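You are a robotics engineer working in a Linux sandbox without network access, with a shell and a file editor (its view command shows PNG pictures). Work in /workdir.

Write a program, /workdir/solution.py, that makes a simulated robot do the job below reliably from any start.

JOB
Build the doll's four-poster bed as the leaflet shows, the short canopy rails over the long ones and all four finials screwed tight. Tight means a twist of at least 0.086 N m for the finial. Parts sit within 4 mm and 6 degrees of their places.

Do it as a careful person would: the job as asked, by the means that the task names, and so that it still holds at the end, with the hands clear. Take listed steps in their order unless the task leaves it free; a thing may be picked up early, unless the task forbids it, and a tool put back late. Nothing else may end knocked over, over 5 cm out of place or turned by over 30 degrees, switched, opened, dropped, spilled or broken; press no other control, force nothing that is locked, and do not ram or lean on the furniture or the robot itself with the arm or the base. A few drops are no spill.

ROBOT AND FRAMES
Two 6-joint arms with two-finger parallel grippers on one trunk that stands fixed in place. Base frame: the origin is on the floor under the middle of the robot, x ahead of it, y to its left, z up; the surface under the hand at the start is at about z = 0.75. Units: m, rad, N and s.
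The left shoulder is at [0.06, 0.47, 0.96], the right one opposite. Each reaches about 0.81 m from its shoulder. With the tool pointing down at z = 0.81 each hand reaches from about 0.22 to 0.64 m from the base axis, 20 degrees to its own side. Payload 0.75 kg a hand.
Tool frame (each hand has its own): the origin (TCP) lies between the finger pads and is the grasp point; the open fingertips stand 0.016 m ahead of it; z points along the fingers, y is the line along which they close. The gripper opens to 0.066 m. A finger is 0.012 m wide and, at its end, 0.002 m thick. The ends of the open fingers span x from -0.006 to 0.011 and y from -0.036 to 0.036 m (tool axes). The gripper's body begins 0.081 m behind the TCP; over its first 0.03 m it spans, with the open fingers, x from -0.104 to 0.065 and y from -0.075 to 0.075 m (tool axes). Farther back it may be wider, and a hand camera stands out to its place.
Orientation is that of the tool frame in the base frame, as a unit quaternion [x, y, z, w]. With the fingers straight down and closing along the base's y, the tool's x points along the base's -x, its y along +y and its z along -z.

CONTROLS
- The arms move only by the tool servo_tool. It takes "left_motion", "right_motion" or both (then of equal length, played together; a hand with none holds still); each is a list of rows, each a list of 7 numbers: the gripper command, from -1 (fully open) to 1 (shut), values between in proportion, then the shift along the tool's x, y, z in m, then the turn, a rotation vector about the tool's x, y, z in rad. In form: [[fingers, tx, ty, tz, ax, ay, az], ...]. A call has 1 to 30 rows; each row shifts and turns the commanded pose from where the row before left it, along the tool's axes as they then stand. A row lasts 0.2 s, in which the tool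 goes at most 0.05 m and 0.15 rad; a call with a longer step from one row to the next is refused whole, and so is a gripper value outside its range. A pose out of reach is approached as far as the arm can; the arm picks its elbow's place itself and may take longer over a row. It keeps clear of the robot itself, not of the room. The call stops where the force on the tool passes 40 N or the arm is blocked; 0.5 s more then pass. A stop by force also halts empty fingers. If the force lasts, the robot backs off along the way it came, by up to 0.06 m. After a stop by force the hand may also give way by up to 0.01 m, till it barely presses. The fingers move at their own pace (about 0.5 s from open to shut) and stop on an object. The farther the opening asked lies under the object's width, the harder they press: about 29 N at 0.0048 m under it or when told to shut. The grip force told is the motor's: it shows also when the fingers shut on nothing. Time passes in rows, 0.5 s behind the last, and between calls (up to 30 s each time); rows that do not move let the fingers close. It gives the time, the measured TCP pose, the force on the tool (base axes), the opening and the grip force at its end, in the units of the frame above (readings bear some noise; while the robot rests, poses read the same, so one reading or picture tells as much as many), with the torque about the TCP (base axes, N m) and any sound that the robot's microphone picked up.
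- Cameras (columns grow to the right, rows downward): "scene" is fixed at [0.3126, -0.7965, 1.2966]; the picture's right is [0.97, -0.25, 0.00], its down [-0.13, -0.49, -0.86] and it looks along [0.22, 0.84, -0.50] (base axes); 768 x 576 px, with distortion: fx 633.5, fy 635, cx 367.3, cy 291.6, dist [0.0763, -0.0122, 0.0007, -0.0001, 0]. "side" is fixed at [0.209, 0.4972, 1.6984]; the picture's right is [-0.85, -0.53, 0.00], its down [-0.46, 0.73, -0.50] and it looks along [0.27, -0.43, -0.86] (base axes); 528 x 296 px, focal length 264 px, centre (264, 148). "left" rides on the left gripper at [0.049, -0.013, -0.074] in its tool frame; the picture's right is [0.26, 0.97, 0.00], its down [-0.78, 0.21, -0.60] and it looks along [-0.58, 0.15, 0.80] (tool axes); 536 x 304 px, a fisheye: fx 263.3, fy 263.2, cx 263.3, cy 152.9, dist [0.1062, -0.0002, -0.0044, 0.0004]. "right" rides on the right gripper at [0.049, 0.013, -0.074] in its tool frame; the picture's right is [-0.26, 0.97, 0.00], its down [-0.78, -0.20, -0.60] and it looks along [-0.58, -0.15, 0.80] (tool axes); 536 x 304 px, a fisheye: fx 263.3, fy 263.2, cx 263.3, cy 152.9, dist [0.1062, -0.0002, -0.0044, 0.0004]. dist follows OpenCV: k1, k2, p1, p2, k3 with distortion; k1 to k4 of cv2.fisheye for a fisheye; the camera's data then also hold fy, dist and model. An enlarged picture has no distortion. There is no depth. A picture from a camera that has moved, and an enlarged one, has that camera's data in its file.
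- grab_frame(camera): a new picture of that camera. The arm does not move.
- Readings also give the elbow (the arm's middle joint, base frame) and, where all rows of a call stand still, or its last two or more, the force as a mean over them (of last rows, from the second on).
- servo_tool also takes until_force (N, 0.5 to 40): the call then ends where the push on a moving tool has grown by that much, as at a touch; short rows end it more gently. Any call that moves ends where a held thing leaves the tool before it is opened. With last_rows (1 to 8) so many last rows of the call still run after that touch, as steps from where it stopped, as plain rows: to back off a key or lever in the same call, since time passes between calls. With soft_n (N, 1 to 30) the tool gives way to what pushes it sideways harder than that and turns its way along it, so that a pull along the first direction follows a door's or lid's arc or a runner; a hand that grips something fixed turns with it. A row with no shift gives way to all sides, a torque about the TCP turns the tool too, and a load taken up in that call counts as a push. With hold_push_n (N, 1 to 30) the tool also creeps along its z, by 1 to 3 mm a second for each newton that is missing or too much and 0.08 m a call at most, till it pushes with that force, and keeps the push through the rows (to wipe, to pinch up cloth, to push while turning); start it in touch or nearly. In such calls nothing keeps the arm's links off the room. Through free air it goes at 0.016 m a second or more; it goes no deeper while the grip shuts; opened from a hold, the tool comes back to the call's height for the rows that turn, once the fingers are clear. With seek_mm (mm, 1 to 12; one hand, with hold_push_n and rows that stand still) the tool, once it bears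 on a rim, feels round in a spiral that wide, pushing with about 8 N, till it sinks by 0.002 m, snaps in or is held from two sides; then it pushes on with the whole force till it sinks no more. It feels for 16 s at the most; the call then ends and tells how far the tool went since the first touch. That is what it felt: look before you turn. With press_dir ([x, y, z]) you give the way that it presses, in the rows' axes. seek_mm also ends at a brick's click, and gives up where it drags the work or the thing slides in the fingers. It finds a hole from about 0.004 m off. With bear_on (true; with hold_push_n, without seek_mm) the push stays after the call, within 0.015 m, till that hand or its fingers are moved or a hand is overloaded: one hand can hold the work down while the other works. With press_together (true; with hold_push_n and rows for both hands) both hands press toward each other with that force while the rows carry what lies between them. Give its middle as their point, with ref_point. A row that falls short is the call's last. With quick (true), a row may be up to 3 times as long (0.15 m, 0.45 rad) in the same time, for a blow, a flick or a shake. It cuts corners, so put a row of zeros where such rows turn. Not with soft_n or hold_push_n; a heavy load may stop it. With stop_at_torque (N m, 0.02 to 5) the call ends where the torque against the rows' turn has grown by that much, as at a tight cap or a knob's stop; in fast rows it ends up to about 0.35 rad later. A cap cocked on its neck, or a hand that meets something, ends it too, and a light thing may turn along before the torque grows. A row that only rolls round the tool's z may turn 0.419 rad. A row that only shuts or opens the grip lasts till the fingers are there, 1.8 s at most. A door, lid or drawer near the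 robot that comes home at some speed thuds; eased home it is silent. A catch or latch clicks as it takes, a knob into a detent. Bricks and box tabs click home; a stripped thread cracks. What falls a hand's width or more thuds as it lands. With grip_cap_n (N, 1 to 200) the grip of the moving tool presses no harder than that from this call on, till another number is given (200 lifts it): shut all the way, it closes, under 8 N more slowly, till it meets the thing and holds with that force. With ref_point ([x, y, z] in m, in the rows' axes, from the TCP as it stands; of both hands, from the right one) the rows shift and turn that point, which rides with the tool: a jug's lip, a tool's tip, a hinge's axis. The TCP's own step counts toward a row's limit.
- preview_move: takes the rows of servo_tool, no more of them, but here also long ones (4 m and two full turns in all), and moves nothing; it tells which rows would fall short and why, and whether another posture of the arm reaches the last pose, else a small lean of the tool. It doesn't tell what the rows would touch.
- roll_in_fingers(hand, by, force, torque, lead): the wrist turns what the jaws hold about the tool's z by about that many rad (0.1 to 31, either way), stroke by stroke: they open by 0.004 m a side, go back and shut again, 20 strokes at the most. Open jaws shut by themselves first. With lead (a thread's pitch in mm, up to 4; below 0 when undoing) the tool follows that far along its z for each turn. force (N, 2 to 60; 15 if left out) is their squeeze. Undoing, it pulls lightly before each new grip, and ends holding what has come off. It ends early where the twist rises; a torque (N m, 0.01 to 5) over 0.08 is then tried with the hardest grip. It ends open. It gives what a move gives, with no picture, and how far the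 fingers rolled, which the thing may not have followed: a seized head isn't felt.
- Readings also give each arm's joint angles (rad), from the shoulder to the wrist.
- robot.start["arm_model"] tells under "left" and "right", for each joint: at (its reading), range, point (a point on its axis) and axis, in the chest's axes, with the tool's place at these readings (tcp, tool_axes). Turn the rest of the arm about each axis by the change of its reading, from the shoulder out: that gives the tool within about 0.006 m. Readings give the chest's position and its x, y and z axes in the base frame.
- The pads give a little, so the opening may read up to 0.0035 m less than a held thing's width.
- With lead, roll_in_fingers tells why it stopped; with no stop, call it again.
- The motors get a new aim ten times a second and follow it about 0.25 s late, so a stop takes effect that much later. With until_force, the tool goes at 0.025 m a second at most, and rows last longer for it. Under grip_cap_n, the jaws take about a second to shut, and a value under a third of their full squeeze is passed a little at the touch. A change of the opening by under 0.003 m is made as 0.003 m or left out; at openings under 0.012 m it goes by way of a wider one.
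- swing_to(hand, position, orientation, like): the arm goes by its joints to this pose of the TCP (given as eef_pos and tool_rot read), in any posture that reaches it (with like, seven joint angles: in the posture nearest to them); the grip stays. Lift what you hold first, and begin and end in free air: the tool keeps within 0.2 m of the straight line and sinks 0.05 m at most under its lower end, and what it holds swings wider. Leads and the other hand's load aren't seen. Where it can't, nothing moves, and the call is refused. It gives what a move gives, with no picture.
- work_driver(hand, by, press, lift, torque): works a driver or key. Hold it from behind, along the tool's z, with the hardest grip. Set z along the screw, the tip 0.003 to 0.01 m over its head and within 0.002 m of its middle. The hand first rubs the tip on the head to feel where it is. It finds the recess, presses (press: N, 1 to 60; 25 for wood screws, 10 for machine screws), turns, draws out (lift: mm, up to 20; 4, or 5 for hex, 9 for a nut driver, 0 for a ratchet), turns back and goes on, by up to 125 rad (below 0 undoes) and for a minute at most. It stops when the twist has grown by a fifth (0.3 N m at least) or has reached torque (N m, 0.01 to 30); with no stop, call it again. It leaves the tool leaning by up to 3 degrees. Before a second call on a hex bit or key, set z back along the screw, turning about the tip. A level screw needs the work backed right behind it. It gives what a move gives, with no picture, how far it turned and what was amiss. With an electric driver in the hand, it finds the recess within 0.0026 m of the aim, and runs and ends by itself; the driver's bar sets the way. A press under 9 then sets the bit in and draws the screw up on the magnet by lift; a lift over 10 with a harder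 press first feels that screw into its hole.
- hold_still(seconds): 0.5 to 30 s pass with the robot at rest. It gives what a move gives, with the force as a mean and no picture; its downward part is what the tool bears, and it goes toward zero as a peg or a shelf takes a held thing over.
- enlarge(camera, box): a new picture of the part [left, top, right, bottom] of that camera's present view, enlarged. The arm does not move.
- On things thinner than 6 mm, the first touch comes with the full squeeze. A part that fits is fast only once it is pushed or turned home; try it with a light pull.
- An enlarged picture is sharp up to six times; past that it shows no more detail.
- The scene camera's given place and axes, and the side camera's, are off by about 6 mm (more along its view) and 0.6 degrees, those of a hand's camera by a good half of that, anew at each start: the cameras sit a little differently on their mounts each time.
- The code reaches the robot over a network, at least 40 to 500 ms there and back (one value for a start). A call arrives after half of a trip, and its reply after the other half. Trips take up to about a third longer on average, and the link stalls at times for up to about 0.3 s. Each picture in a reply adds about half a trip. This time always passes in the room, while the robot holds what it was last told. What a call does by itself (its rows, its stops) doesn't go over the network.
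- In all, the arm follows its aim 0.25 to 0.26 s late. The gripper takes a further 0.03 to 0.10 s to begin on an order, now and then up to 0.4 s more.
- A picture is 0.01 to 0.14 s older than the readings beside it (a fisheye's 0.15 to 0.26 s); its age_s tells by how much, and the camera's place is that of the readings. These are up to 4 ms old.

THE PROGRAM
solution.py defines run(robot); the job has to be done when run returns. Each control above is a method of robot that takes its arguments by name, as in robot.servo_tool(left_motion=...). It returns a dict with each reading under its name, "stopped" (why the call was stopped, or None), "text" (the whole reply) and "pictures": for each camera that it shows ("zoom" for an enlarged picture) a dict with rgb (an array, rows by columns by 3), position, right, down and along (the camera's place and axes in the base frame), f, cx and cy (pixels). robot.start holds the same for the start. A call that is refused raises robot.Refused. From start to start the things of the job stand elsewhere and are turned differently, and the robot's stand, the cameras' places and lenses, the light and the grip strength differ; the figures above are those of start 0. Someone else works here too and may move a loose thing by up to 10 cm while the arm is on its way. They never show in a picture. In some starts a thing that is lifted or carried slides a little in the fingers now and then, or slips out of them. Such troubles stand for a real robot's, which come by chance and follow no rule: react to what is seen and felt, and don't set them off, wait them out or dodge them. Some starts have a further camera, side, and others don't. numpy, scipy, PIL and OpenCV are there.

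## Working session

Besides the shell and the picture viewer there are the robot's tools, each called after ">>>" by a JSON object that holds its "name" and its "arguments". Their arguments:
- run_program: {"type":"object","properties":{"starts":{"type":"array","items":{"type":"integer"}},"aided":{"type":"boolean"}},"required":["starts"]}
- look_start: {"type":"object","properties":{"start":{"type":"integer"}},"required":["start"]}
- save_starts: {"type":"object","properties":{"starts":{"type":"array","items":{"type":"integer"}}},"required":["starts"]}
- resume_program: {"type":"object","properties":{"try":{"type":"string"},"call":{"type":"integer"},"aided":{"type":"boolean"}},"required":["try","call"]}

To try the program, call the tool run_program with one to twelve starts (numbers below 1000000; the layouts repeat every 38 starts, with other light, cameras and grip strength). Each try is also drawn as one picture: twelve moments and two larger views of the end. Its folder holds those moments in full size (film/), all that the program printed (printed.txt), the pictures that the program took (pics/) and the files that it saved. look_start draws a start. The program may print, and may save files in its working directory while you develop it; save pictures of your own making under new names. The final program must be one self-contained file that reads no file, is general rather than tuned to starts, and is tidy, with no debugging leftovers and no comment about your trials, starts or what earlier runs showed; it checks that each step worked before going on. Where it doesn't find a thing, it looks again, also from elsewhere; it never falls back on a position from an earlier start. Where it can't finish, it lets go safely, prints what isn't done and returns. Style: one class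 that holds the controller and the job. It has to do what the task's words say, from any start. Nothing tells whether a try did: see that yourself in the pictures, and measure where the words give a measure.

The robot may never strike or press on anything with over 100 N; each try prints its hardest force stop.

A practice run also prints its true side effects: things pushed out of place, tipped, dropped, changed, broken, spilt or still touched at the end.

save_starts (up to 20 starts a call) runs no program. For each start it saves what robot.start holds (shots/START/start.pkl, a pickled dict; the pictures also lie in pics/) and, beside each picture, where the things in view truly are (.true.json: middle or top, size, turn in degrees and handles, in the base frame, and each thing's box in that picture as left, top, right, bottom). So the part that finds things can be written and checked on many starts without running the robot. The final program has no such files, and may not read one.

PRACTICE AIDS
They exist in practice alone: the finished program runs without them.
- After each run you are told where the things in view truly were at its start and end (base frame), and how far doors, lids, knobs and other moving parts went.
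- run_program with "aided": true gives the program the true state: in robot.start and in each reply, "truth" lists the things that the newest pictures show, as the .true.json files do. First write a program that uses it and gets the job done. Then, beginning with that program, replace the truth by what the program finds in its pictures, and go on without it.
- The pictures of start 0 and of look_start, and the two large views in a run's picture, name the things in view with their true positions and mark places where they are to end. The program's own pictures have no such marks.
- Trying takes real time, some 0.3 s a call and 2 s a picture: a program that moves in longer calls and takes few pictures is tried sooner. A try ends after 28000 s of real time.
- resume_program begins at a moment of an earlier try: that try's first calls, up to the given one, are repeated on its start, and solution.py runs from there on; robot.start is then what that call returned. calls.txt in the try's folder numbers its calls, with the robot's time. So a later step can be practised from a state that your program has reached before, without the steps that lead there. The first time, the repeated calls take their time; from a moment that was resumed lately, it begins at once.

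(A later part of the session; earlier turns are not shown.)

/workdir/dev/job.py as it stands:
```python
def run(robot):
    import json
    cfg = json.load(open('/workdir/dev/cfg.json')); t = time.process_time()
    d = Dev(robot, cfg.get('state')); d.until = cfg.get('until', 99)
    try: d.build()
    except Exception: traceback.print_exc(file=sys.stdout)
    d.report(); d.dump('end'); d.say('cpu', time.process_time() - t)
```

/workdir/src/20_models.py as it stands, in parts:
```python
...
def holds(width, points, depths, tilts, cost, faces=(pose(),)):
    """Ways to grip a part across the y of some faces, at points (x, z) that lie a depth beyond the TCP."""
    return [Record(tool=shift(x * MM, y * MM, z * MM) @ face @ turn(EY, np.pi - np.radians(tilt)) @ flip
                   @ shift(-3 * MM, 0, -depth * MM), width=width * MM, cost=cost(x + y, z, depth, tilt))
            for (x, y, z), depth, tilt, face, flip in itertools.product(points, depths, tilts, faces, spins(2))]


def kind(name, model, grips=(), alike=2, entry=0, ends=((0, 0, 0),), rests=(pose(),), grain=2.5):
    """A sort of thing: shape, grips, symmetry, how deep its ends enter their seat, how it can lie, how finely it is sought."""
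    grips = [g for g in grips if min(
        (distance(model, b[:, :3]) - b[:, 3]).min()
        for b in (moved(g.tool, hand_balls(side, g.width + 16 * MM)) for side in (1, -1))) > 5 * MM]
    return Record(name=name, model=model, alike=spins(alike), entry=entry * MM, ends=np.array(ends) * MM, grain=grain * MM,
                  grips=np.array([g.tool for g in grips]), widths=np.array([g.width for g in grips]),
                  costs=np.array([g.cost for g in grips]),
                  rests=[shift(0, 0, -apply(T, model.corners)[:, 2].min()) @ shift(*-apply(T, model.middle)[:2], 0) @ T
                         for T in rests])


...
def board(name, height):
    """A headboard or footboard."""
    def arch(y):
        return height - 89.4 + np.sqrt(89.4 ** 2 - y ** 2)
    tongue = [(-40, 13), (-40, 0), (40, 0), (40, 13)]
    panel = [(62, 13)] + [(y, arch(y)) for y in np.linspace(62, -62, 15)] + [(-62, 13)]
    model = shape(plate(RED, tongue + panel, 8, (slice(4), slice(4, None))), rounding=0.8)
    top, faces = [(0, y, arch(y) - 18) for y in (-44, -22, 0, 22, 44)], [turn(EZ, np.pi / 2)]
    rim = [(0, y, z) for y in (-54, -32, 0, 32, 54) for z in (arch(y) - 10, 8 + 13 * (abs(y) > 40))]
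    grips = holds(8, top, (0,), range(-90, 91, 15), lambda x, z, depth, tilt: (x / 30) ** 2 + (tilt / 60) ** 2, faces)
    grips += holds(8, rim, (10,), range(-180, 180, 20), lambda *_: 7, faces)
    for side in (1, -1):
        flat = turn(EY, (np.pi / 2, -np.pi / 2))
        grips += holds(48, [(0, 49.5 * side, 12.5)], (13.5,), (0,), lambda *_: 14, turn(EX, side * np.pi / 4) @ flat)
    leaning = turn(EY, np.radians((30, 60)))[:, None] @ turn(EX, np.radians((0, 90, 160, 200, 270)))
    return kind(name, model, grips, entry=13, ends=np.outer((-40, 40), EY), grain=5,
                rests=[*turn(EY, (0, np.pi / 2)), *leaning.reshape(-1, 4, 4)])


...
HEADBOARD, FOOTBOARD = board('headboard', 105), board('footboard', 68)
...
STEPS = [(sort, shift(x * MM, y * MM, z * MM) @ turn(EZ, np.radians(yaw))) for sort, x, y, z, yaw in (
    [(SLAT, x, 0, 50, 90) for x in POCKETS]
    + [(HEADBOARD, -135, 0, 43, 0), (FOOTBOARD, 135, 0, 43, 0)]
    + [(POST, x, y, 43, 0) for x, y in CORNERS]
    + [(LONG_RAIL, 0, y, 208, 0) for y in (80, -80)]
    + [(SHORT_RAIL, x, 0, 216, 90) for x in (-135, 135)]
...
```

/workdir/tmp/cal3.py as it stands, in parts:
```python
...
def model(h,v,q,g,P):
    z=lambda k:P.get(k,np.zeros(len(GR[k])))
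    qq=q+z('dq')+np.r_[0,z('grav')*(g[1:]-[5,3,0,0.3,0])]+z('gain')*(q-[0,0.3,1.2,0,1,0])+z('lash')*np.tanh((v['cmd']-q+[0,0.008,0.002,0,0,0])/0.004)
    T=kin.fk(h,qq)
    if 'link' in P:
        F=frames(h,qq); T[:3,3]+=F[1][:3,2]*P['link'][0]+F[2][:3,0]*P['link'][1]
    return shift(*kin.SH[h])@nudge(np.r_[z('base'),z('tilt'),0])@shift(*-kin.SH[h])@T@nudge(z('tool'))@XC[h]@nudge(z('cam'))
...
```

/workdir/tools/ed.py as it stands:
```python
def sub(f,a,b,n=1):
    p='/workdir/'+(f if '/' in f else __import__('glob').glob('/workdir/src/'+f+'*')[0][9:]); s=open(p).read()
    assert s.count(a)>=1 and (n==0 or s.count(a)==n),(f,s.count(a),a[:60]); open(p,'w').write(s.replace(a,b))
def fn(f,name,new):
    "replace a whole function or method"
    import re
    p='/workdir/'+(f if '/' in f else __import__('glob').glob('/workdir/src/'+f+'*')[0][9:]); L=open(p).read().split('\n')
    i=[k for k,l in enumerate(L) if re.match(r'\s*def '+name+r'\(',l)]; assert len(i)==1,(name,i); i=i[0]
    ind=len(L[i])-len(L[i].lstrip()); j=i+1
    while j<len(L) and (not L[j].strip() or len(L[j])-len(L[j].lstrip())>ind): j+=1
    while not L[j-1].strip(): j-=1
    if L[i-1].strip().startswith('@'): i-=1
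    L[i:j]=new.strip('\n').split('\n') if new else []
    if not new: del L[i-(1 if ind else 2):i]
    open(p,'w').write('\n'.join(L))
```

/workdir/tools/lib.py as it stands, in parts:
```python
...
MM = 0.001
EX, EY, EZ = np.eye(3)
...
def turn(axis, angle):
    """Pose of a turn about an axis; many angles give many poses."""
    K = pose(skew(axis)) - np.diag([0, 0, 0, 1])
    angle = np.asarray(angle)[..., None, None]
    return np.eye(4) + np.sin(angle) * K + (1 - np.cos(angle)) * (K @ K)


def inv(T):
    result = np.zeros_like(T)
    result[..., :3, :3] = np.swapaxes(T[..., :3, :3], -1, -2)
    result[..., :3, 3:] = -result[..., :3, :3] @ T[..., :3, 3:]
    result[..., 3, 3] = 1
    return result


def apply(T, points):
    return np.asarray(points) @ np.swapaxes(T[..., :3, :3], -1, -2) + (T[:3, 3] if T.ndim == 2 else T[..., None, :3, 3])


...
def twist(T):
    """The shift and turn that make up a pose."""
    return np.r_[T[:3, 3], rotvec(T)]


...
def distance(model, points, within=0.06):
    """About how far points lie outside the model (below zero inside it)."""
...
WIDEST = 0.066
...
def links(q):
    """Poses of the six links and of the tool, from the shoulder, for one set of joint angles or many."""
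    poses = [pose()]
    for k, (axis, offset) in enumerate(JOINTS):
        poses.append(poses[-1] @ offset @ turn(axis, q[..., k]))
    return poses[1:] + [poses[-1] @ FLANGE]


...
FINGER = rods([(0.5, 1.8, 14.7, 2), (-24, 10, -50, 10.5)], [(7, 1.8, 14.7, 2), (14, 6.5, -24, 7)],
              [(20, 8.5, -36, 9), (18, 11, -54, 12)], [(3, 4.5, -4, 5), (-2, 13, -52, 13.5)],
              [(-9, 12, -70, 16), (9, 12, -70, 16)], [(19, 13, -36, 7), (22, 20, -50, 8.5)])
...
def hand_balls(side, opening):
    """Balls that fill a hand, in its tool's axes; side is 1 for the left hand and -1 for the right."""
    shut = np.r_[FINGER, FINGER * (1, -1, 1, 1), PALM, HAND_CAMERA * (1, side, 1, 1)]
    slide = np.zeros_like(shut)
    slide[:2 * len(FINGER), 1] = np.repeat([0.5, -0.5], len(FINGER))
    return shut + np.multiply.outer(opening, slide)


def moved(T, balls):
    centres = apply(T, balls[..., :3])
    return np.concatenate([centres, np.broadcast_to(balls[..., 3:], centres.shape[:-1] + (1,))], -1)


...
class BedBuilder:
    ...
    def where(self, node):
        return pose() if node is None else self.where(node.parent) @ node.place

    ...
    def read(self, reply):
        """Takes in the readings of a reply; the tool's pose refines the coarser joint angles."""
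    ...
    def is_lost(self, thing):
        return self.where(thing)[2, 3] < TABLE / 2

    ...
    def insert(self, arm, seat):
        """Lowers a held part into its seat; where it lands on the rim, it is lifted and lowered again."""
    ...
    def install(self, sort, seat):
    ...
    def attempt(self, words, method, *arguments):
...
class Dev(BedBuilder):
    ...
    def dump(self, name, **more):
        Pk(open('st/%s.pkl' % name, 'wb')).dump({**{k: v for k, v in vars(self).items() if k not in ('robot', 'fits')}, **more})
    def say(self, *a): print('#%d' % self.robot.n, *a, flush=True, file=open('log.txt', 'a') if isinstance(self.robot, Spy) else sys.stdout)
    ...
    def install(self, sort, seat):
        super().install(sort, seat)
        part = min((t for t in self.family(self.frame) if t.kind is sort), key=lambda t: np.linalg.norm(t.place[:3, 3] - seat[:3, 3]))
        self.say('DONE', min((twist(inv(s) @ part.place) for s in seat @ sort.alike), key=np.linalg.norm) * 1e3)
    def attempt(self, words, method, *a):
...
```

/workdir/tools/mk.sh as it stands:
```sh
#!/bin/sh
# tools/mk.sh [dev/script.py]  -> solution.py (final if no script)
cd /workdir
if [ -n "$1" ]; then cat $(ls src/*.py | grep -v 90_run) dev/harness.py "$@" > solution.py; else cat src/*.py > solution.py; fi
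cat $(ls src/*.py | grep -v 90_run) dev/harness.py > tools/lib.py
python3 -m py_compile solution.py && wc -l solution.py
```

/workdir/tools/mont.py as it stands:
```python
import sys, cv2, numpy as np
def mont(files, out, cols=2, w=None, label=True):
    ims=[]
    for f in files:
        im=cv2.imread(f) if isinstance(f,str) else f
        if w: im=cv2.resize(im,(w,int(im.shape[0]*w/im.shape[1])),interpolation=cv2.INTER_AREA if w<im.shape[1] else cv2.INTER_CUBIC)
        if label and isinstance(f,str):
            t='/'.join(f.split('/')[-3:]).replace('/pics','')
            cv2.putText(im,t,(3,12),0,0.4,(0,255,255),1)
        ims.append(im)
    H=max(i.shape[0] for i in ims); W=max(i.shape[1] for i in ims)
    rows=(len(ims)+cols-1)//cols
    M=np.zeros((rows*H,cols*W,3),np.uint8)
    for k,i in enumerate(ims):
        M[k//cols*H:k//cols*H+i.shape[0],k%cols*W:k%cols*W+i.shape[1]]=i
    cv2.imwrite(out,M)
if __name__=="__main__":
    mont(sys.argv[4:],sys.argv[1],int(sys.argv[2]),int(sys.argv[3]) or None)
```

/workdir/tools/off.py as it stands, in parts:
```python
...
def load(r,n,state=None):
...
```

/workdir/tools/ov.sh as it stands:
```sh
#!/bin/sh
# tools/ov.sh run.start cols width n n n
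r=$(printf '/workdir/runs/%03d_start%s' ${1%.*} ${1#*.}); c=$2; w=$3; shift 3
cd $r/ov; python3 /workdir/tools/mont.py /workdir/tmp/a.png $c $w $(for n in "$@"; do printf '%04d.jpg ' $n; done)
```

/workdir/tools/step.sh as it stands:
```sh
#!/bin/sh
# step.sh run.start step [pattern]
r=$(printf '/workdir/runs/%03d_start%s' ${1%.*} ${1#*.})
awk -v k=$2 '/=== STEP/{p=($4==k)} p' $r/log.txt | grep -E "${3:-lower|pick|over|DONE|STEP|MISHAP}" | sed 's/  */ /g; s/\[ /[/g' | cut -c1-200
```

```bash
cd /workdir && python3 - <<'E'
import sys; sys.path.insert(0,'tools')
from ed import *
sub('20','''    for side in (1, -1):
        flat = turn(EY, (np.pi / 2, -np.pi / 2))
        grips += holds(48, [(0, 49.5 * side, 12.5)], (13.5,), (0,), lambda *_: 14, turn(EX, side * np.pi / 4) @ flat)
''','''    for side in (1, -1) if height < 80 else ():
        grips += holds(35, [(0, 58.6 * side, 27.5)], (13.5,), (0,), lambda *_: 12,
                       turn(EX, side * 1.26) @ turn(EY, (np.pi / 2, -np.pi / 2)))
''')
sub('20',"for side in (1, -1))) > 5 * MM]","for side in (1, -1))) > 5 * MM or g.width > 0.03]")
E
tools/mk.sh dev/job.py; python3 - <<'E'
import sys; sys.path.insert(0,'/workdir/tools')
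from off import *
for k in FOOTBOARD,:
    for g,w in zip(k.grips,k.widths):
        if w>.01:
            out=[]
            for o in (0,.012,.016):
                b=moved(g,hand_balls(1,w+o)); d=distance(k.model,b[:,:3])-b[:,3]; n=len(FINGER); out+=[d[:n].min()*1e3,d[n:2*n].min()*1e3]
            print(k.name,w,np.array(out), apply(g,[(x,y,.0135) for x in (-.0025,.0095) for y in (-w/2,w/2)])[:,1:].ravel()*1e3)
E
```

```text
2068 solution.py
footboard 0.035 [-0.4  0.1  4.9  3.   6.5  2.4] [58.5  9.2 69.2 42.5 47.1 12.8 57.8 46.1]
footboard 0.035 [ 0.2 -0.3  3.   4.4  2.5  6.1] [58.7 45.8 48.  12.5 70.1 42.2 59.4  8.9]
footboard 0.035 [-0.3  0.2  4.4  3.   6.1  2.5] [48.  12.5 58.7 45.8 59.4  8.9 70.1 42.2]
footboard 0.035 [ 0.1 -0.4  3.   4.9  2.4  6.5] [69.2 42.5 58.5  9.2 57.8 46.1 47.1 12.8]
footboard 0.035 [ 0.1 -0.4  3.   4.9  2.4  6.5] [-69.2  42.5 -58.5   9.2 -57.8  46.1 -47.1  12.8]
footboard 0.035 [-0.3  0.2  4.4  3.   6.1  2.5] [-48.   12.5 -58.7  45.8 -59.4   8.9 -70.1  42.2]
footboard 0.035 [ 0.2 -0.3  3.   4.4  2.5  6.1] [-58.7  45.8 -48.   12.5 -70.1  42.2 -59.4   8.9]
footboard 0.035 [-0.4  0.1  4.9  3.   6.5  2.4] [-58.5   9.2 -69.2  42.5 -47.1  12.8 -57.8  46.1]
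```

```bash
cd /workdir && python3 - <<'E'
import sys; sys.path.insert(0,'tools')
from ed import *
sub('20',"holds(35, [(0, 58.6 * side, 27.5)]","holds(36, [(0, 57.8 * side, 27.9)]")
E
cat > dev/drop.py <<'E'
class Drop(Dev):
    armed = None; lifted = False
    def command(self, arm, aims, grip=None, **o):
        if self.armed is not None and arm.load and self.lifted:
            if self.armed >= len(aims): self.armed -= len(aims); return super().command(arm, aims, grip, **o)
            n, self.armed = self.armed, None
            aims = list(aims[:n + 2]); path = [arm.aim] + aims
            tools = links(np.array(path))[-1]; rows = []
            for k, step in enumerate(inv(tools[:-1]) @ tools[1:]):
                g = 1.0 if k < len(aims) - 2 else 1 - 2 * (arm.opening + .006) / WIDEST
                m = 2 if np.linalg.norm(twist(step)[:3]) > .049 or np.linalg.norm(twist(step)[3:]) > .149 else 1
                rows += [[float(g), *(twist(step) / m).tolist()]] * m
            self.read(self.robot.servo_tool(**{arm.name + '_motion': rows})); arm.aim = path[-1]
            self.say('INJECTED drop of', arm.load.kind.name, arm.load.number, apply(self.where(arm.load), arm.load.kind.model.middle) * 1e3)
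            raise RuntimeError('injected')
        return super().command(arm, aims, grip, **o)
    def pick(self, arm, part, n):
        self.lifted = False; self.armed = None
        if part.number not in self.victims and self.dice.random() < self.odds[part.kind.name]: self.armed = int(self.dice.integers(1, 8))
        self.victims.append(part.number)
        super().pick(arm, part, n); self.lifted = True
    def draw_in(self, arm): self.lifted = True; super().draw_in(arm)
    def tasks(self):
        return [t for t in super().tasks() if t[1] not in (self.tighten, self.check) and not (t[1] == self.install and any(t[2] is STEPS[k] for k in self.skipped)) and not (t[1] == self.search and t[2][0] in self.gone)]
    def tell(self):
        for t in self.robot.truth:
            if t['tilt'] > 3 and t['name'] != 'finial': self.say('truth', t['name'], np.array(t['centre']) * 1e3, t['yaw'], t['tilt'])
    def search(self, thing):
        super().search(thing); self.tell()
        if self.is_lost(thing): self.say('GONE', thing.kind.name, thing.number)
def run(robot):
    import json
    cfg = json.load(open('/workdir/dev/cfg.json'))
    d = Drop(robot); d.until = 90; d.victims, d.skipped, d.gone = [], cfg.get('skip', []), []; d.odds = cfg['odds']
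    d.dice = np.random.default_rng(int(os.getcwd().split('start')[-1]))
    sys.stdout = open('out.txt', 'w')
    try:
        fails, shaken = [], False
        while tasks := d.tasks():
            w, m, a = ('recover', d.recover, ()) if shaken else tasks[0]
            shaken = not d.attempt(w, m, *a)
            k = next((k for k, s in enumerate(STEPS) for t in tasks if t[2] is s), -1); fails += [k] * shaken
            if fails.count(k) > 3:
                d.say('GIVEUP', k); d.skipped.append(k); d.gone += filter(d.is_lost, d.things)
                if 5 < k < 14 or k < 0: break
    except Exception: traceback.print_exc(file=sys.stdout)
    d.dump('end')
E
echo '{"until":50,"odds":{"slat":0.3,"headboard":0.5,"footboard":0.5,"post":0.2,"long rail":0.3,"short rail":0.4,"finial":0.5}}' > dev/cfg.json
tools/mk.sh dev/drop.py; cat > tools/drops.sh <<'E'
#!/bin/sh
for d in $(printf '/workdir/runs/%03d_start' $1)${2:-*}; do echo "== ${d##*/}"; grep -E 'INJECTED|MISHAP|GIVEUP|GONE|FOUND|truth|LOSE|STEP' $d/log.txt | awk '/STEP/{t=$5; k=$4; next} {print t"/"k, $0}' | grep -v -E "'injected'|^task01.*FOUND" | sed 's/  */ /g; s/\[ /[/g; s/RuntimeError//; s/^task//; s/install.install.//; s/\.[0-9]*//g' | cut -c1-130; done
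E
chmod +x tools/drops.sh
```

```text
2108 solution.py
```

>>> {"name": "run_program", "arguments": {"starts": [46,47,48,49,50,51], "aided": true}}

```text
start 46: the program ran to its end; ended at 1369 s after 770 calls; force stops 0; side effects: none; picture: runs/028_start46/film.png
truly, at the start (base frame, m): doll bed frame middle [0.525, 0.116, 0.78], turned -90.0 degrees; bed slat middle [0.323, 0.42, 0.771], turned -94.0 degrees; bed slat middle [0.381, 0.417, 0.771], turned -94.0 degrees; bed slat middle [0.439, 0.413, 0.771], turned -94.0 degrees; bed slat middle [0.497, 0.409, 0.771], turned -94.0 degrees; doll bed headboard middle [0.45, -0.16, 0.811], turned -90.0 degrees; doll bed footboard middle [0.45, -0.25, 0.793], turned -90.0 degrees; bedpost middle [0.585, -0.121, 0.853], turned -90.0 degrees; bedpost middle [0.585, -0.177, 0.853], turned -90.0 degrees; bedpost middle [0.585, -0.233, 0.853], turned -90.0 degrees; bedpost middle [0.585, -0.289, 0.853], turned -90.0 degrees; long canopy rail middle [0.311, 0.1, 0.77], turned -92.0 degrees; short canopy rail middle [0.553, 0.406, 0.77], turned -94.0 degrees; long canopy rail middle [0.363, 0.097, 0.77], turned -92.0 degrees; short canopy rail middle [0.607, 0.402, 0.77], turned -94.0 degrees; finial middle [0.422, -0.059, 0.76], turned 98.0 degrees
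truly, at the end (base frame, m): doll bed frame middle [0.526, 0.116, 0.78], turned -90.0 degrees; bed slat middle [0.526, 0.087, 0.805], turned 180.0 degrees; bed slat middle [0.526, 0.145, 0.805], turned 0.0 degrees; bed slat middle [0.527, 0.203, 0.805], turned 0.0 degrees; bed slat middle [0.533, 0.369, 0.776], turned -87.0 degrees; doll bed headboard middle [0.39, -0.111, 0.773], turned 90.0 degrees; doll bed footboard middle [0.525, -0.019, 0.827], turned -90.0 degrees; bedpost middle [0.607, 0.251, 0.887], turned 89.0 degrees; bedpost middle [0.447, 0.251, 0.887], turned -90.0 degrees; bedpost middle [0.605, -0.019, 0.887], turned -1.0 degrees; bedpost middle [0.445, -0.018, 0.887], turned -1.0 degrees; long canopy rail middle [0.606, 0.116, 0.962], turned -90.0 degrees; short canopy rail middle [0.552, 0.406, 0.77], turned -91.0 degrees; long canopy rail middle [0.446, 0.116, 0.962], turned -90.0 degrees; short canopy rail middle [0.569, 0.412, 0.774], turned -91.0 degrees; finial middle [0.423, -0.051, 0.76], turned 103.0 degrees

start 47: the program ran to its end; ended at 1857 s after 1053 calls; force stops 0; side effects: none; picture: runs/028_start47/film.png
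truly, at the start (base frame, m): doll bed frame middle [0.476, 0.005, 0.78], turned 81.0 degrees; bed slat middle [0.271, 0.295, 0.771], turned -90.0 degrees; bed slat middle [0.329, 0.295, 0.771], turned -90.0 degrees; bed slat middle [0.387, 0.295, 0.771], turned -90.0 degrees; bed slat middle [0.445, 0.295, 0.771], turned -90.0 degrees; doll bed headboard middle [0.406, -0.261, 0.811], turned -88.0 degrees; doll bed footboard middle [0.409, -0.351, 0.793], turned -88.0 degrees; bedpost middle [0.539, -0.218, 0.853], turned -88.0 degrees; bedpost middle [0.541, -0.274, 0.853], turned -88.0 degrees; bedpost middle [0.543, -0.33, 0.853], turned -88.0 degrees; bedpost middle [0.545, -0.386, 0.853], turned -88.0 degrees; long canopy rail middle [0.267, 0.0, 0.77], turned -90.0 degrees; short canopy rail middle [0.501, 0.295, 0.77], turned -90.0 degrees; long canopy rail middle [0.319, 0.0, 0.77], turned -90.0 degrees; short canopy rail middle [0.555, 0.295, 0.77], turned -90.0 degrees; finial middle [0.311, -0.17, 0.76], turned 83.0 degrees
truly, at the end (base frame, m): doll bed frame middle [0.477, 0.006, 0.78], turned 81.0 degrees; bed slat middle [0.473, -0.023, 0.805], turned 171.0 degrees; bed slat middle [0.492, 0.091, 0.805], turned -9.0 degrees; bed slat middle [0.483, 0.034, 0.805], turned -9.0 degrees; bed slat middle [0.464, -0.08, 0.805], turned 171.0 degrees; doll bed headboard middle [0.38, -0.286, 0.776], turned 107.0 degrees; doll bed footboard middle [0.492, -0.267, 0.773], turned 1.0 degrees; bedpost middle [0.579, 0.126, 0.887], turned 79.0 degrees; bedpost middle [0.376, -0.115, 0.887], turned 81.0 degrees; bedpost middle [0.421, 0.152, 0.887], turned -9.0 degrees; bedpost middle [0.534, -0.141, 0.887], turned -9.0 degrees; long canopy rail middle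 [0.557, -0.008, 0.962], turned -99.0 degrees; short canopy rail middle [0.455, -0.127, 0.97], turned -10.0 degrees; long canopy rail middle [0.398, 0.019, 0.962], turned -99.0 degrees; short canopy rail middle [0.499, 0.138, 0.97], turned -10.0 degrees; finial middle [0.579, 0.126, 0.993], turned -34.0 degrees

start 48: the program ran to its end; ended at 1996 s after 835 calls; force stops 0; side effects: none; picture: runs/028_start48/film.png
truly, at the start (base frame, m): doll bed frame middle [0.534, -0.035, 0.78], turned -82.0 degrees; bed slat middle [0.323, 0.26, 0.771], turned -91.0 degrees; bed slat middle [0.381, 0.259, 0.771], turned -91.0 degrees; bed slat middle [0.439, 0.259, 0.771], turned -91.0 degrees; bed slat middle [0.497, 0.258, 0.771], turned -91.0 degrees; doll bed headboard middle [0.45, -0.31, 0.811], turned -90.0 degrees; doll bed footboard middle [0.45, -0.4, 0.793], turned -90.0 degrees; bedpost middle [0.585, -0.271, 0.853], turned -90.0 degrees; bedpost middle [0.585, -0.327, 0.853], turned -90.0 degrees; bedpost middle [0.585, -0.383, 0.853], turned -90.0 degrees; bedpost middle [0.585, -0.439, 0.853], turned -90.0 degrees; long canopy rail middle [0.315, -0.045, 0.77], turned -93.0 degrees; short canopy rail middle [0.553, 0.258, 0.77], turned -91.0 degrees; long canopy rail middle [0.367, -0.048, 0.77], turned -93.0 degrees; short canopy rail middle [0.607, 0.257, 0.77], turned -91.0 degrees; finial middle [0.319, -0.223, 0.76], turned 114.0 degrees
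truly, at the end (base frame, m): doll bed frame middle [0.538, -0.034, 0.78], turned -83.0 degrees; bed slat middle [0.528, 0.052, 0.805], turned -173.0 degrees; bed slat middle [0.535, -0.006, 0.805], turned -173.0 degrees; bed slat middle [0.542, -0.063, 0.805], turned -173.0 degrees; bed slat middle [0.549, -0.121, 0.805], turned -173.0 degrees; doll bed headboard middle [0.522, 0.1, 0.845], turned 97.0 degrees; doll bed footboard middle [0.555, -0.168, 0.827], turned -83.0 degrees; bedpost middle [0.635, -0.159, 0.887], turned 7.0 degrees; bedpost middle [0.476, -0.178, 0.887], turned 8.0 degrees; bedpost middle [0.443, 0.09, 0.887], turned -173.0 degrees; bedpost middle [0.601, 0.109, 0.887], turned 97.0 degrees; long canopy rail middle [0.169, 0.0, 0.05], turned -95.0 degrees; short canopy rail middle [0.553, 0.258, 0.77], turned -91.0 degrees; long canopy rail middle [0.618, -0.026, 0.962], turned -83.0 degrees; short canopy rail middle [0.607, 0.257, 0.77], turned -91.0 degrees; finial middle [0.319, -0.223, 0.76], turned 114.0 degrees

start 49: the program ran to its end; ended at 1992 s after 990 calls; force stops 0; side effects: none; picture: runs/028_start49/film.png
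truly, at the start (base frame, m): doll bed frame middle [0.522, -0.056, 0.78], turned -95.0 degrees; bed slat middle [0.321, 0.245, 0.771], turned -90.0 degrees; bed slat middle [0.379, 0.245, 0.771], turned -90.0 degrees; bed slat middle [0.437, 0.245, 0.771], turned -90.0 degrees; bed slat middle [0.495, 0.245, 0.771], turned -90.0 degrees; doll bed headboard middle [0.444, -0.308, 0.811], turned -90.0 degrees; doll bed footboard middle [0.444, -0.398, 0.793], turned -90.0 degrees; bedpost middle [0.579, -0.268, 0.853], turned -90.0 degrees; bedpost middle [0.579, -0.324, 0.853], turned -90.0 degrees; bedpost middle [0.579, -0.38, 0.853], turned -90.0 degrees; bedpost middle [0.58, -0.436, 0.853], turned -90.0 degrees; long canopy rail middle [0.308, -0.052, 0.77], turned -89.0 degrees; short canopy rail middle [0.551, 0.245, 0.77], turned -90.0 degrees; long canopy rail middle [0.36, -0.052, 0.77], turned -89.0 degrees; short canopy rail middle [0.605, 0.245, 0.77], turned -90.0 degrees; finial middle [0.352, -0.249, 0.768], turned -73.0 degrees
truly, at the end (base frame, m): doll bed frame middle [0.523, -0.057, 0.78], turned -95.0 degrees; bed slat middle [0.526, -0.028, 0.805], turned 175.0 degrees; bed slat middle [0.531, 0.03, 0.805], turned 175.0 degrees; bed slat middle [0.521, -0.085, 0.805], turned -5.0 degrees; bed slat middle [0.515, -0.143, 0.805], turned -5.0 degrees; doll bed headboard middle [0.535, 0.078, 0.845], turned 85.0 degrees; doll bed footboard middle [0.474, -0.233, 0.761], turned 91.0 degrees; bedpost middle [0.455, 0.085, 0.887], turned -6.0 degrees; bedpost middle [0.59, -0.198, 0.887], turned -95.0 degrees; bedpost middle [0.431, -0.184, 0.887], turned 174.0 degrees; bedpost middle [0.615, 0.071, 0.887], turned -95.0 degrees; long canopy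 rail middle [0.603, -0.064, 0.962], turned -95.0 degrees; short canopy rail middle [0.51, -0.191, 0.97], turned 175.0 degrees; long canopy rail middle [0.443, -0.049, 0.962], turned -95.0 degrees; short canopy rail middle [0.535, 0.078, 0.97], turned -5.0 degrees; finial middle [0.431, -0.184, 0.993], turned -143.0 degrees

start 50: the program ran to its end; ended at 1423 s after 916 calls; force stops 0; side effects: none; picture: runs/028_start50/film.png
truly, at the start (base frame, m): doll bed frame middle [0.501, -0.052, 0.78], turned -88.0 degrees; bed slat middle [0.326, 0.234, 0.771], turned -91.0 degrees; bed slat middle [0.384, 0.233, 0.771], turned -91.0 degrees; bed slat middle [0.442, 0.232, 0.771], turned -91.0 degrees; bed slat middle [0.5, 0.232, 0.771], turned -91.0 degrees; doll bed headboard middle [0.438, -0.296, 0.811], turned -90.0 degrees; doll bed footboard middle [0.438, -0.386, 0.793], turned -90.0 degrees; bedpost middle [0.573, -0.257, 0.853], turned -90.0 degrees; bedpost middle [0.573, -0.313, 0.853], turned -90.0 degrees; bedpost middle [0.573, -0.369, 0.853], turned -90.0 degrees; bedpost middle [0.573, -0.425, 0.853], turned -90.0 degrees; long canopy rail middle [0.317, -0.05, 0.77], turned -90.0 degrees; short canopy rail middle [0.556, 0.231, 0.77], turned -91.0 degrees; long canopy rail middle [0.369, -0.05, 0.77], turned -90.0 degrees; short canopy rail middle [0.61, 0.23, 0.77], turned -91.0 degrees; finial middle [0.323, -0.257, 0.771], turned -90.0 degrees
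truly, at the end (base frame, m): doll bed frame middle [0.504, -0.054, 0.78], turned -88.0 degrees; bed slat middle [0.502, 0.033, 0.805], turned 2.0 degrees; bed slat middle [0.507, -0.141, 0.805], turned 2.0 degrees; bed slat middle [0.504, -0.025, 0.805], turned 2.0 degrees; bed slat middle [0.506, -0.083, 0.805], turned -178.0 degrees; doll bed headboard middle [0.501, 0.081, 0.845], turned 92.0 degrees; doll bed footboard middle [0.509, -0.189, 0.827], turned -88.0 degrees; bedpost middle [0.589, -0.186, 0.888], turned -89.0 degrees; bedpost middle [0.428, -0.191, 0.888], turned 2.0 degrees; bedpost middle [0.42, 0.078, 0.887], turned -178.0 degrees; bedpost middle [0.581, 0.083, 0.887], turned -88.0 degrees; long canopy rail middle [0.585, -0.051, 0.962], turned -88.0 degrees; short canopy rail middle [0.501, 0.081, 0.97], turned 2.0 degrees; long canopy rail middle [0.424, -0.056, 0.962], turned -88.0 degrees; short canopy rail middle [0.508, -0.189, 0.97], turned -179.0 degrees; finial middle [0.581, 0.083, 0.993], turned -69.0 degrees

start 51: the program ran to its end; ended at 1058 s after 641 calls; force stops 0; side effects: none; picture: runs/028_start51/film.png
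truly, at the start (base frame, m): doll bed frame middle [0.531, 0.072, 0.78], turned -83.0 degrees; bed slat middle [0.322, 0.365, 0.771], turned -87.0 degrees; bed slat middle [0.38, 0.368, 0.771], turned -87.0 degrees; bed slat middle [0.438, 0.371, 0.771], turned -87.0 degrees; bed slat middle [0.496, 0.374, 0.771], turned -87.0 degrees; doll bed headboard middle [0.45, -0.21, 0.811], turned -90.0 degrees; doll bed footboard middle [0.45, -0.3, 0.793], turned -90.0 degrees; bedpost middle [0.585, -0.171, 0.853], turned -90.0 degrees; bedpost middle [0.585, -0.227, 0.853], turned -90.0 degrees; bedpost middle [0.585, -0.283, 0.853], turned -90.0 degrees; bedpost middle [0.585, -0.339, 0.853], turned -90.0 degrees; long canopy rail middle [0.312, 0.047, 0.77], turned -84.0 degrees; short canopy rail middle [0.552, 0.377, 0.77], turned -87.0 degrees; long canopy rail middle [0.364, 0.052, 0.77], turned -84.0 degrees; short canopy rail middle [0.606, 0.38, 0.77], turned -87.0 degrees; finial middle [0.366, -0.168, 0.768], turned 12.0 degrees
truly, at the end (base frame, m): doll bed frame middle [0.532, 0.071, 0.78], turned -83.0 degrees; bed slat middle [0.536, 0.042, 0.805], turned -173.0 degrees; bed slat middle [0.528, 0.1, 0.805], turned 7.0 degrees; bed slat middle [0.522, 0.157, 0.805], turned 7.0 degrees; bed slat middle [0.543, -0.016, 0.805], turned 7.0 degrees; doll bed headboard middle [0.516, 0.205, 0.845], turned 97.0 degrees; doll bed footboard middle [0.549, -0.063, 0.827], turned -83.0 degrees; bedpost middle [0.628, -0.054, 0.887], turned -83.0 degrees; bedpost middle [0.469, -0.073, 0.887], turned -83.0 degrees; bedpost middle [0.436, 0.195, 0.887], turned -84.0 degrees; bedpost middle [0.595, 0.214, 0.887], turned 7.0 degrees; long canopy rail middle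 [0.612, 0.079, 0.962], turned -83.0 degrees; short canopy rail middle [0.552, 0.377, 0.77], turned -87.0 degrees; long canopy rail middle [0.428, 0.08, 0.759], turned -84.0 degrees; short canopy rail middle [0.606, 0.38, 0.77], turned -87.0 degrees; finial middle [0.366, -0.168, 0.768], turned 12.0 degrees
```

```bash
cd /workdir; tools/drops.sh 28 | awk '{k=$0; sub(/^[^ ]* [^ ]* /,"",k); if(k!=p)print; p=k}'
```

```text
== 028_start46
03/1 #121 INJECTED drop of slat 17 [500 334 853]
04/re #122 LOSE slat 17 [500 333 849]
04/re #144 LOSE short rail 18 [536 418 766]
05/fi17 #158 FOUND slat 17 [519 381 776] up [-8 50 -85]
05/fi17 #158 truth bed slat [537 369 777] -85 147
06/fi18 #164 FOUND short rail 18 [535 418 770] up [0 -1 100 ]
06/fi18 #164 truth bed slat [537 369 777] -85 147
09/3 #228 MISHAP ('no grip brings the slat to its place') fetch
15/3 #306 GIVEUP 3
17/4 #338 INJECTED drop of headboard 20 [391 -148 921 ]
18/re #339 LOSE headboard 20 [385 -153 869 ]
19/fi20 #372 FOUND headboard 20 [370 -97 771] up [-93 -0 -36]
19/fi20 #372 truth bed slat [537 369 777] -85 148
19/fi20 #372 truth doll bed headboard [390 -111 773] 90 111
20/4 #372 MISHAP ('no grip brings the headboard to its place') fetch
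24/4 #426 GIVEUP 4
33/12 #697 INJECTED drop of short rail 19 [548 405 947]
34/re #698 LOSE short rail 19 [548 405 943]
35/fi19 #726 FOUND short rail 19 [554 422 772] up [0 47 -88]
35/fi19 #726 truth bed slat [533 369 776] -87 157
35/fi19 #726 truth doll bed headboard [390 -111 773] 90 111
35/fi19 #726 truth short canopy rail [569 412 774] -91 151
36/12 #726 MISHAP ('no grip brings the short rail to its place') fetch
40/12 #770 GIVEUP 12
== 028_start47
05/3 #186 INJECTED drop of slat 17 [459 300 867]
06/re #187 LOSE slat 17 [460 300 864 ]
07/fi17 #214 FOUND slat 17 [455 310 773] up [-1 -1 100 ]
09/4 #253 INJECTED drop of headboard 20 [423 -238 871 ]
10/re #254 LOSE headboard 20 [427 -219 822]
11/fi20 #284 FOUND headboard 20 [377 -279 775] up [-100 -0 0]
11/fi20 #284 truth doll bed headboard [370 -288 776] 109 90
12/4 #284 MISHAP ('no grip brings the headboard to its place') fetch
16/4 #334 GIVEUP 4
18/5 #368 INJECTED drop of footboard 21 [450 -230 877]
19/re #369 LOSE footboard 21 [450 -230 843]
20/fi21 #402 FOUND footboard 21 [441 -250 781 ] up [-98 8 -12]
20/fi21 #402 truth doll bed headboard [370 -287 776] 173 90
20/fi21 #402 truth doll bed footboard [435 -258 782] 52 97
21/5 #407 MISHAP ('the fingers did not get hold of the footboard') fetch/pick/pick/pick/close_in/clasp/clasp
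23/5 #441 MISHAP ('the right arm fell short: stopped in row 2 (right hand): the held thing left the tool; the commanded pose is no
25/5 #475 MISHAP ('the fingers did not get hold of the footboard') fetch/pick/pick/pick/close_in/clasp/clasp
25/5 #475 GIVEUP 5
26/re #501 LOSE footboard 21 [465 -274 780]
27/fi21 #513 FOUND footboard 21 [499 -257 772] up [-96 14 -23 ]
27/fi21 #513 truth doll bed headboard [378 -286 776] 128 90
27/fi21 #513 truth doll bed footboard [492 -267 773] 1 103
29/7 #579 INJECTED drop of post 23 [477 -36 962]
30/re #580 LOSE post 23 [462 -36 868]
31/fi23 #612 FOUND post 23 [557 -107 814] up [-96 -24 -4]
31/fi23 #612 truth doll bed headboard [378 -286 776] 87 90
31/fi23 #612 truth doll bed footboard [492 -267 773] 1 103
31/fi23 #612 truth bedpost [551 -117 815] -97 92
39/14 #867 INJECTED drop of finial 29 [335 -237 833]
40/re #868 LOSE finial 29 [344 -244 832 ]
41/fi29 #894 FOUND finial 29 [337 -201 768] up [-100 -1 -2]
41/fi29 #894 truth doll bed headboard [378 -286 776] 16 90
41/fi29 #894 truth doll bed footboard [492 -267 773] 1 103
44/16 #971 INJECTED drop of finial 28 [396 -292 946]
45/re #972 LOSE finial 28 [408 -286 948]
46/fi28 #993 FOUND finial 28 [341 -351 768] up [-99 -5 -3]
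46/fi28 #993 truth doll bed headboard [377 -287 776] 73 90
46/fi28 #993 truth doll bed footboard [491 -267 773] 1 103
== 028_start48
12/10 #480 INJECTED drop of long rail 12 [343 15 992]
13/re #481 LOSE long rail 12 [341 16 988]
14/fi12 #556 GONE long rail 12
16/11 #608 MISHAP ('no long rail is to be seen') install/install
18/fi12 #684 GONE long rail 12
19/11 #684 MISHAP ('no long rail is to be seen') install/install
21/fi12 #761 GONE long rail 12
22/11 #761 MISHAP ('no long rail is to be seen') install/install
24/fi12 #835 GONE long rail 12
25/11 #835 MISHAP ('no long rail is to be seen') install/install
25/11 #835 GIVEUP 11
== 028_start49
07/5 #320 INJECTED drop of footboard 21 [491 -225 912 ]
08/re #322 LOSE footboard 21 [491 -225 877]
09/fi21 #351 FOUND footboard 21 [484 -237 760] up [-97 -0 -21]
09/fi21 #351 truth doll bed footboard [475 -232 761] 90 102
10/5 #351 MISHAP ('no grip brings the footboard to its place') fetch
14/5 #397 GIVEUP 5
18/8 #496 INJECTED drop of post 24 [476 -348 1112]
19/re #497 LOSE post 24 [479 -347 1019]
19/re #524 LOSE finial 28 [348 -249 771 ]
20/fi24 #530 FOUND post 24 [389 -312 780] up [-99 12 -3]
20/fi24 #530 truth doll bed footboard [475 -232 761] 90 102
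20/fi24 #530 truth bedpost [381 -307 781] -108 93
21/fi28 #536 FOUND finial 28 [334 -227 760 ] up [-91 -39 -5]
21/fi28 #536 truth doll bed footboard [475 -232 761] 90 102
21/fi28 #536 truth bedpost [381 -307 781] -108 93
29/15 #792 INJECTED drop of finial 29 [405 -454 832]
30/re #793 LOSE finial 29 [406 -454 817]
31/fi29 #813 FOUND finial 29 [383 -456 768] up [-99 -7 -1]
31/fi29 #813 truth doll bed footboard [475 -232 761] 90 102
34/17 #865 MISHAP ('no grip brings the finial to its place') fetch
36/17 #886 INJECTED drop of finial 28 [346 -283 818]
37/re #887 LOSE finial 28 [351 -296 817]
38/fi28 #903 FOUND finial 28 [350 -229 760] up [-97 -15 -18]
38/fi28 #903 truth doll bed footboard [474 -233 761] 91 102
39/17 #956 MISHAP ('no grip brings the finial to its place') fetch
== 028_start50
06/4 #256 INJECTED drop of headboard 20 [400 -317 856]
07/re #272 LOSE finial 26 [293 -440 757]
08/fi26 #324 truth doll bed headboard [397 -400 1184] -79 15
08/fi26 #324 GONE finial 26
10/5 #382 INJECTED drop of footboard 21 [459 -223 924]
11/re #383 LOSE footboard 21 [461 -222 889]
12/fi21 #410 FOUND footboard 21 [445 -247 791] up [0 1 100 ]
20/12 #644 INJECTED drop of short rail 19 [554 145 963]
21/re #645 LOSE short rail 19 [553 146 959]
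22/fi19 #667 FOUND short rail 19 [621 178 763] up [-8 -21 97]
22/fi19 #667 truth short canopy rail [641 199 763] -86 167
27/16 #833 INJECTED drop of finial 28 [307 -373 828]
28/re #834 LOSE finial 28 [307 -373 816]
29/fi28 #853 FOUND finial 26 [293 -440 770 ] up [-0 -18 98]
29/fi28 #857 FOUND finial 28 [295 -335 770] up [15 -10 98]
29/fi28 #857 truth short canopy rail [509 -189 970] -178 180
== 028_start51
04/2 #165 INJECTED drop of slat 14 [405 237 853]
05/re #166 LOSE slat 14 [405 235 849]
06/fi14 #194 FOUND slat 14 [381 286 769] up [-6 -3 99]
06/fi14 #194 truth bed slat [384 286 769] -108 4
09/4 #294 INJECTED drop of headboard 20 [450 -200 853]
18/11 #576 INJECTED drop of long rail 12 [396 85 1115]
19/re #577 LOSE long rail 12 [394 86 1116]
20/fi12 #601 FOUND long rail 12 [425 79 758] up [-0 99 -3]
20/fi12 #601 truth long canopy rail [428 80 759] -84 90
21/11 #601 MISHAP ('no grip brings the long rail to its place') fetch
25/11 #641 GIVEUP 11
```

```bash
cd /workdir && grep -E '^#(40[2-9]|43[3-9]|44[01]|47[0-5]) ' runs/028_start47/log.txt | grep -E 'pick|clasp|trk foot|TEXT' | sed 's/  */ /g; s/\[ /[/g' | cut -c1-160; ls runs/028_start47/ov | awk -F. '$1>402 && $1<477' | tr '\n' ' '; tools/step.sh 28.49 task34 ; tools/step.sh 28.49 task39; tools/ov.sh 28.47 3 430 404 436 472
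```

```text
#402 pick right 21 (-14,58,28 t90 w36)
#404 trk footboard 21 q0.86 r404:202/0.86 h1 [-0.5 0.2 -0.5 1.3 -0.4 -1.5]
#407 clasp right opening 0.0 of 36.0
#407 MISHAP RuntimeError('the fingers did not get hold of the footboard') install/install/fetch/pick/pick/pick/close_in/clasp/clasp
#436 pick right 21 (-14,58,28 t90 w36)
#438 trk footboard 21 q0.77 r438:127/0.77 h1 [0.5 -1. -0.3 -6.2 0.4 -1.5]
#441 TEXT stopped in row 2 (right hand): the held thing left the tool; the commanded pose is now the measured one
#441 clasp right opening 0.0 of 36.0
#441 MISHAP RuntimeError('the right arm fell short: stopped in row 2 (right hand): the held thing left the tool; the commanded pose is now the measured one') in
#470 pick right 21 (-14,58,28 t90 w36)
#472 trk footboard 21 q0.84 r472:123/0.84 h1 [0.1 -0.9 0.1 2.7 0.1 -0.4]
#475 clasp right opening 0.0 of 36.0
#475 MISHAP RuntimeError('the fingers did not get hold of the footboard') install/install/fetch/pick/pick/pick/close_in/clasp/clasp
0404.jpg 0414.jpg 0416.jpg 0418.jpg 0420.jpg 0422.jpg 0424.jpg 0426.jpg 0428.jpg 0430.jpg 0432.jpg 0434.jpg 0436.jpg 0438.jpg 0448.jpg 0450.jpg 0452.jpg 0454.jpg 0456.jpg 0458.jpg 0460.jpg 0462.jpg 0464.jpg 0466.jpg 0468.jpg 0470.jpg 0472.jpg 
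```

View /workdir/tmp/a.png

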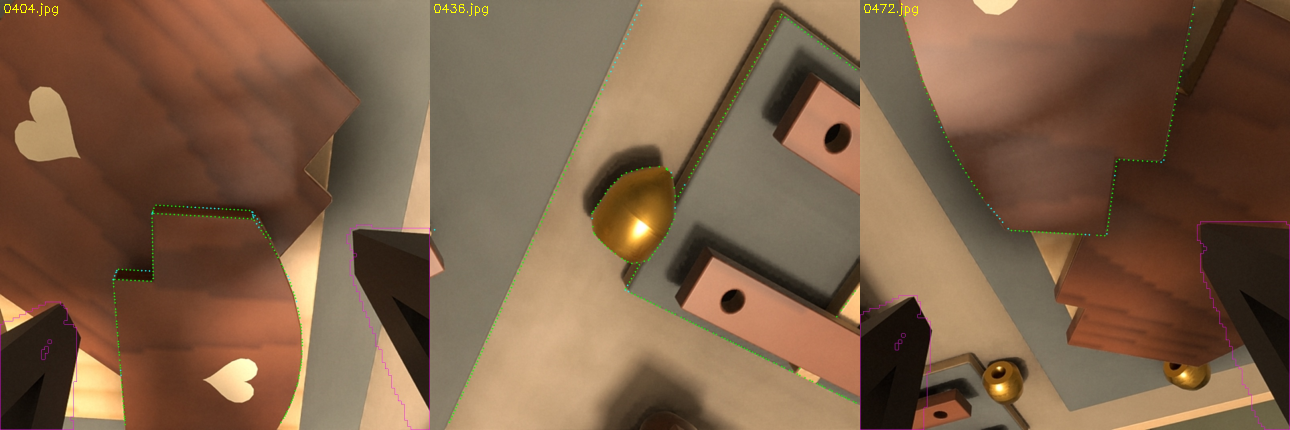

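```bash
cd /workdir && tools/step.sh 28.49 17; tools/step.sh 28.49 15;  tools/step.sh 28.49 16
```

```text
#865 === STEP 17 task34 fit a finial cpu 181 13:47:18
#865 MISHAP RuntimeError('no grip brings the finial to its place') install/install/fetch
#875 === STEP 17 task36 fit a finial cpu 184 13:47:40
#875 pick right 28 (-8,-2,15 t55 w21)
#886 MISHAP RuntimeError('injected') install/install/insert/travel/follow/drive/drive/command
#903 === STEP 17 task39 fit a finial cpu 188 13:48:30
#903 pick right 28 (-9,-5,13 t90 w26)
#916 pick right 28 (-9,-5,13 t90 w26)
#930 pick right 28 (-9,-5,13 t90 w26)
#943 pick right 28 (-9,-5,13 t90 w26)
#956 MISHAP RuntimeError('no grip brings the finial to its place') install/install/fetch
#965 === STEP 17 task41 fit a finial cpu 198 13:50:47
#965 pick right 28 (-7,2,17 t45 w21)
#982 lower -2 [1.3 -0.6 7.6] -> [0.4 -0.3 -0. ] sd [1.6 1.8 0.9] aside [0.]
#985 lower -3 [0.4 -0.3 -0. ] -> [-0.1 -0.5 0. ] sd [1.6 1.9 1.2] aside [0.]
#990 DONE [0.4 -0.6 -0.1 2.1 -5. -5.2]
#783 === STEP 15 task29 fit a finial cpu 163 13:43:20
#783 pick right 29 (2,-7,17 t45 w21)
#792 MISHAP RuntimeError('injected') install/install/fetch/pick/pick/pick/draw_in/draw_in/travel/follow/drive/drive/command
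#813 === STEP 15 task32 fit a finial cpu 168 13:44:17
#813 pick right 29 (-7,0,17 t45 w21)
#831 lower -2 [-0.8 0.4 6.1] -> [-0.3 -0. 0. ] sd [1.9 2.3 1.5] aside [0.]
#834 lower -3 [-0.3 -0. 0. ] -> [-0.3 0.2 0.2] sd [1.9 2.3 1.6] aside [0.]
#839 DONE [0.7 -0.3 0.1 -2.2 -17.4 -3.9]
#839 === STEP 16 task33 fit a finial cpu 175 13:45:48
#839 pick right 26 (-9,2,14 t65 w21)
#857 lower -2 [0.4 0.6 6.3] -> [0.3 0.5 -0.2] sd [1.2 1.9 1.1] aside [0.]
#860 lower -3 [0.3 0.5 -0.2] -> [0.1 0.3 -0.3] sd [1.1 1.8 1. ] aside [0.]
#865 DONE [0.4 -0.4 -0.1 11.8 -20.6 -7.3]
```

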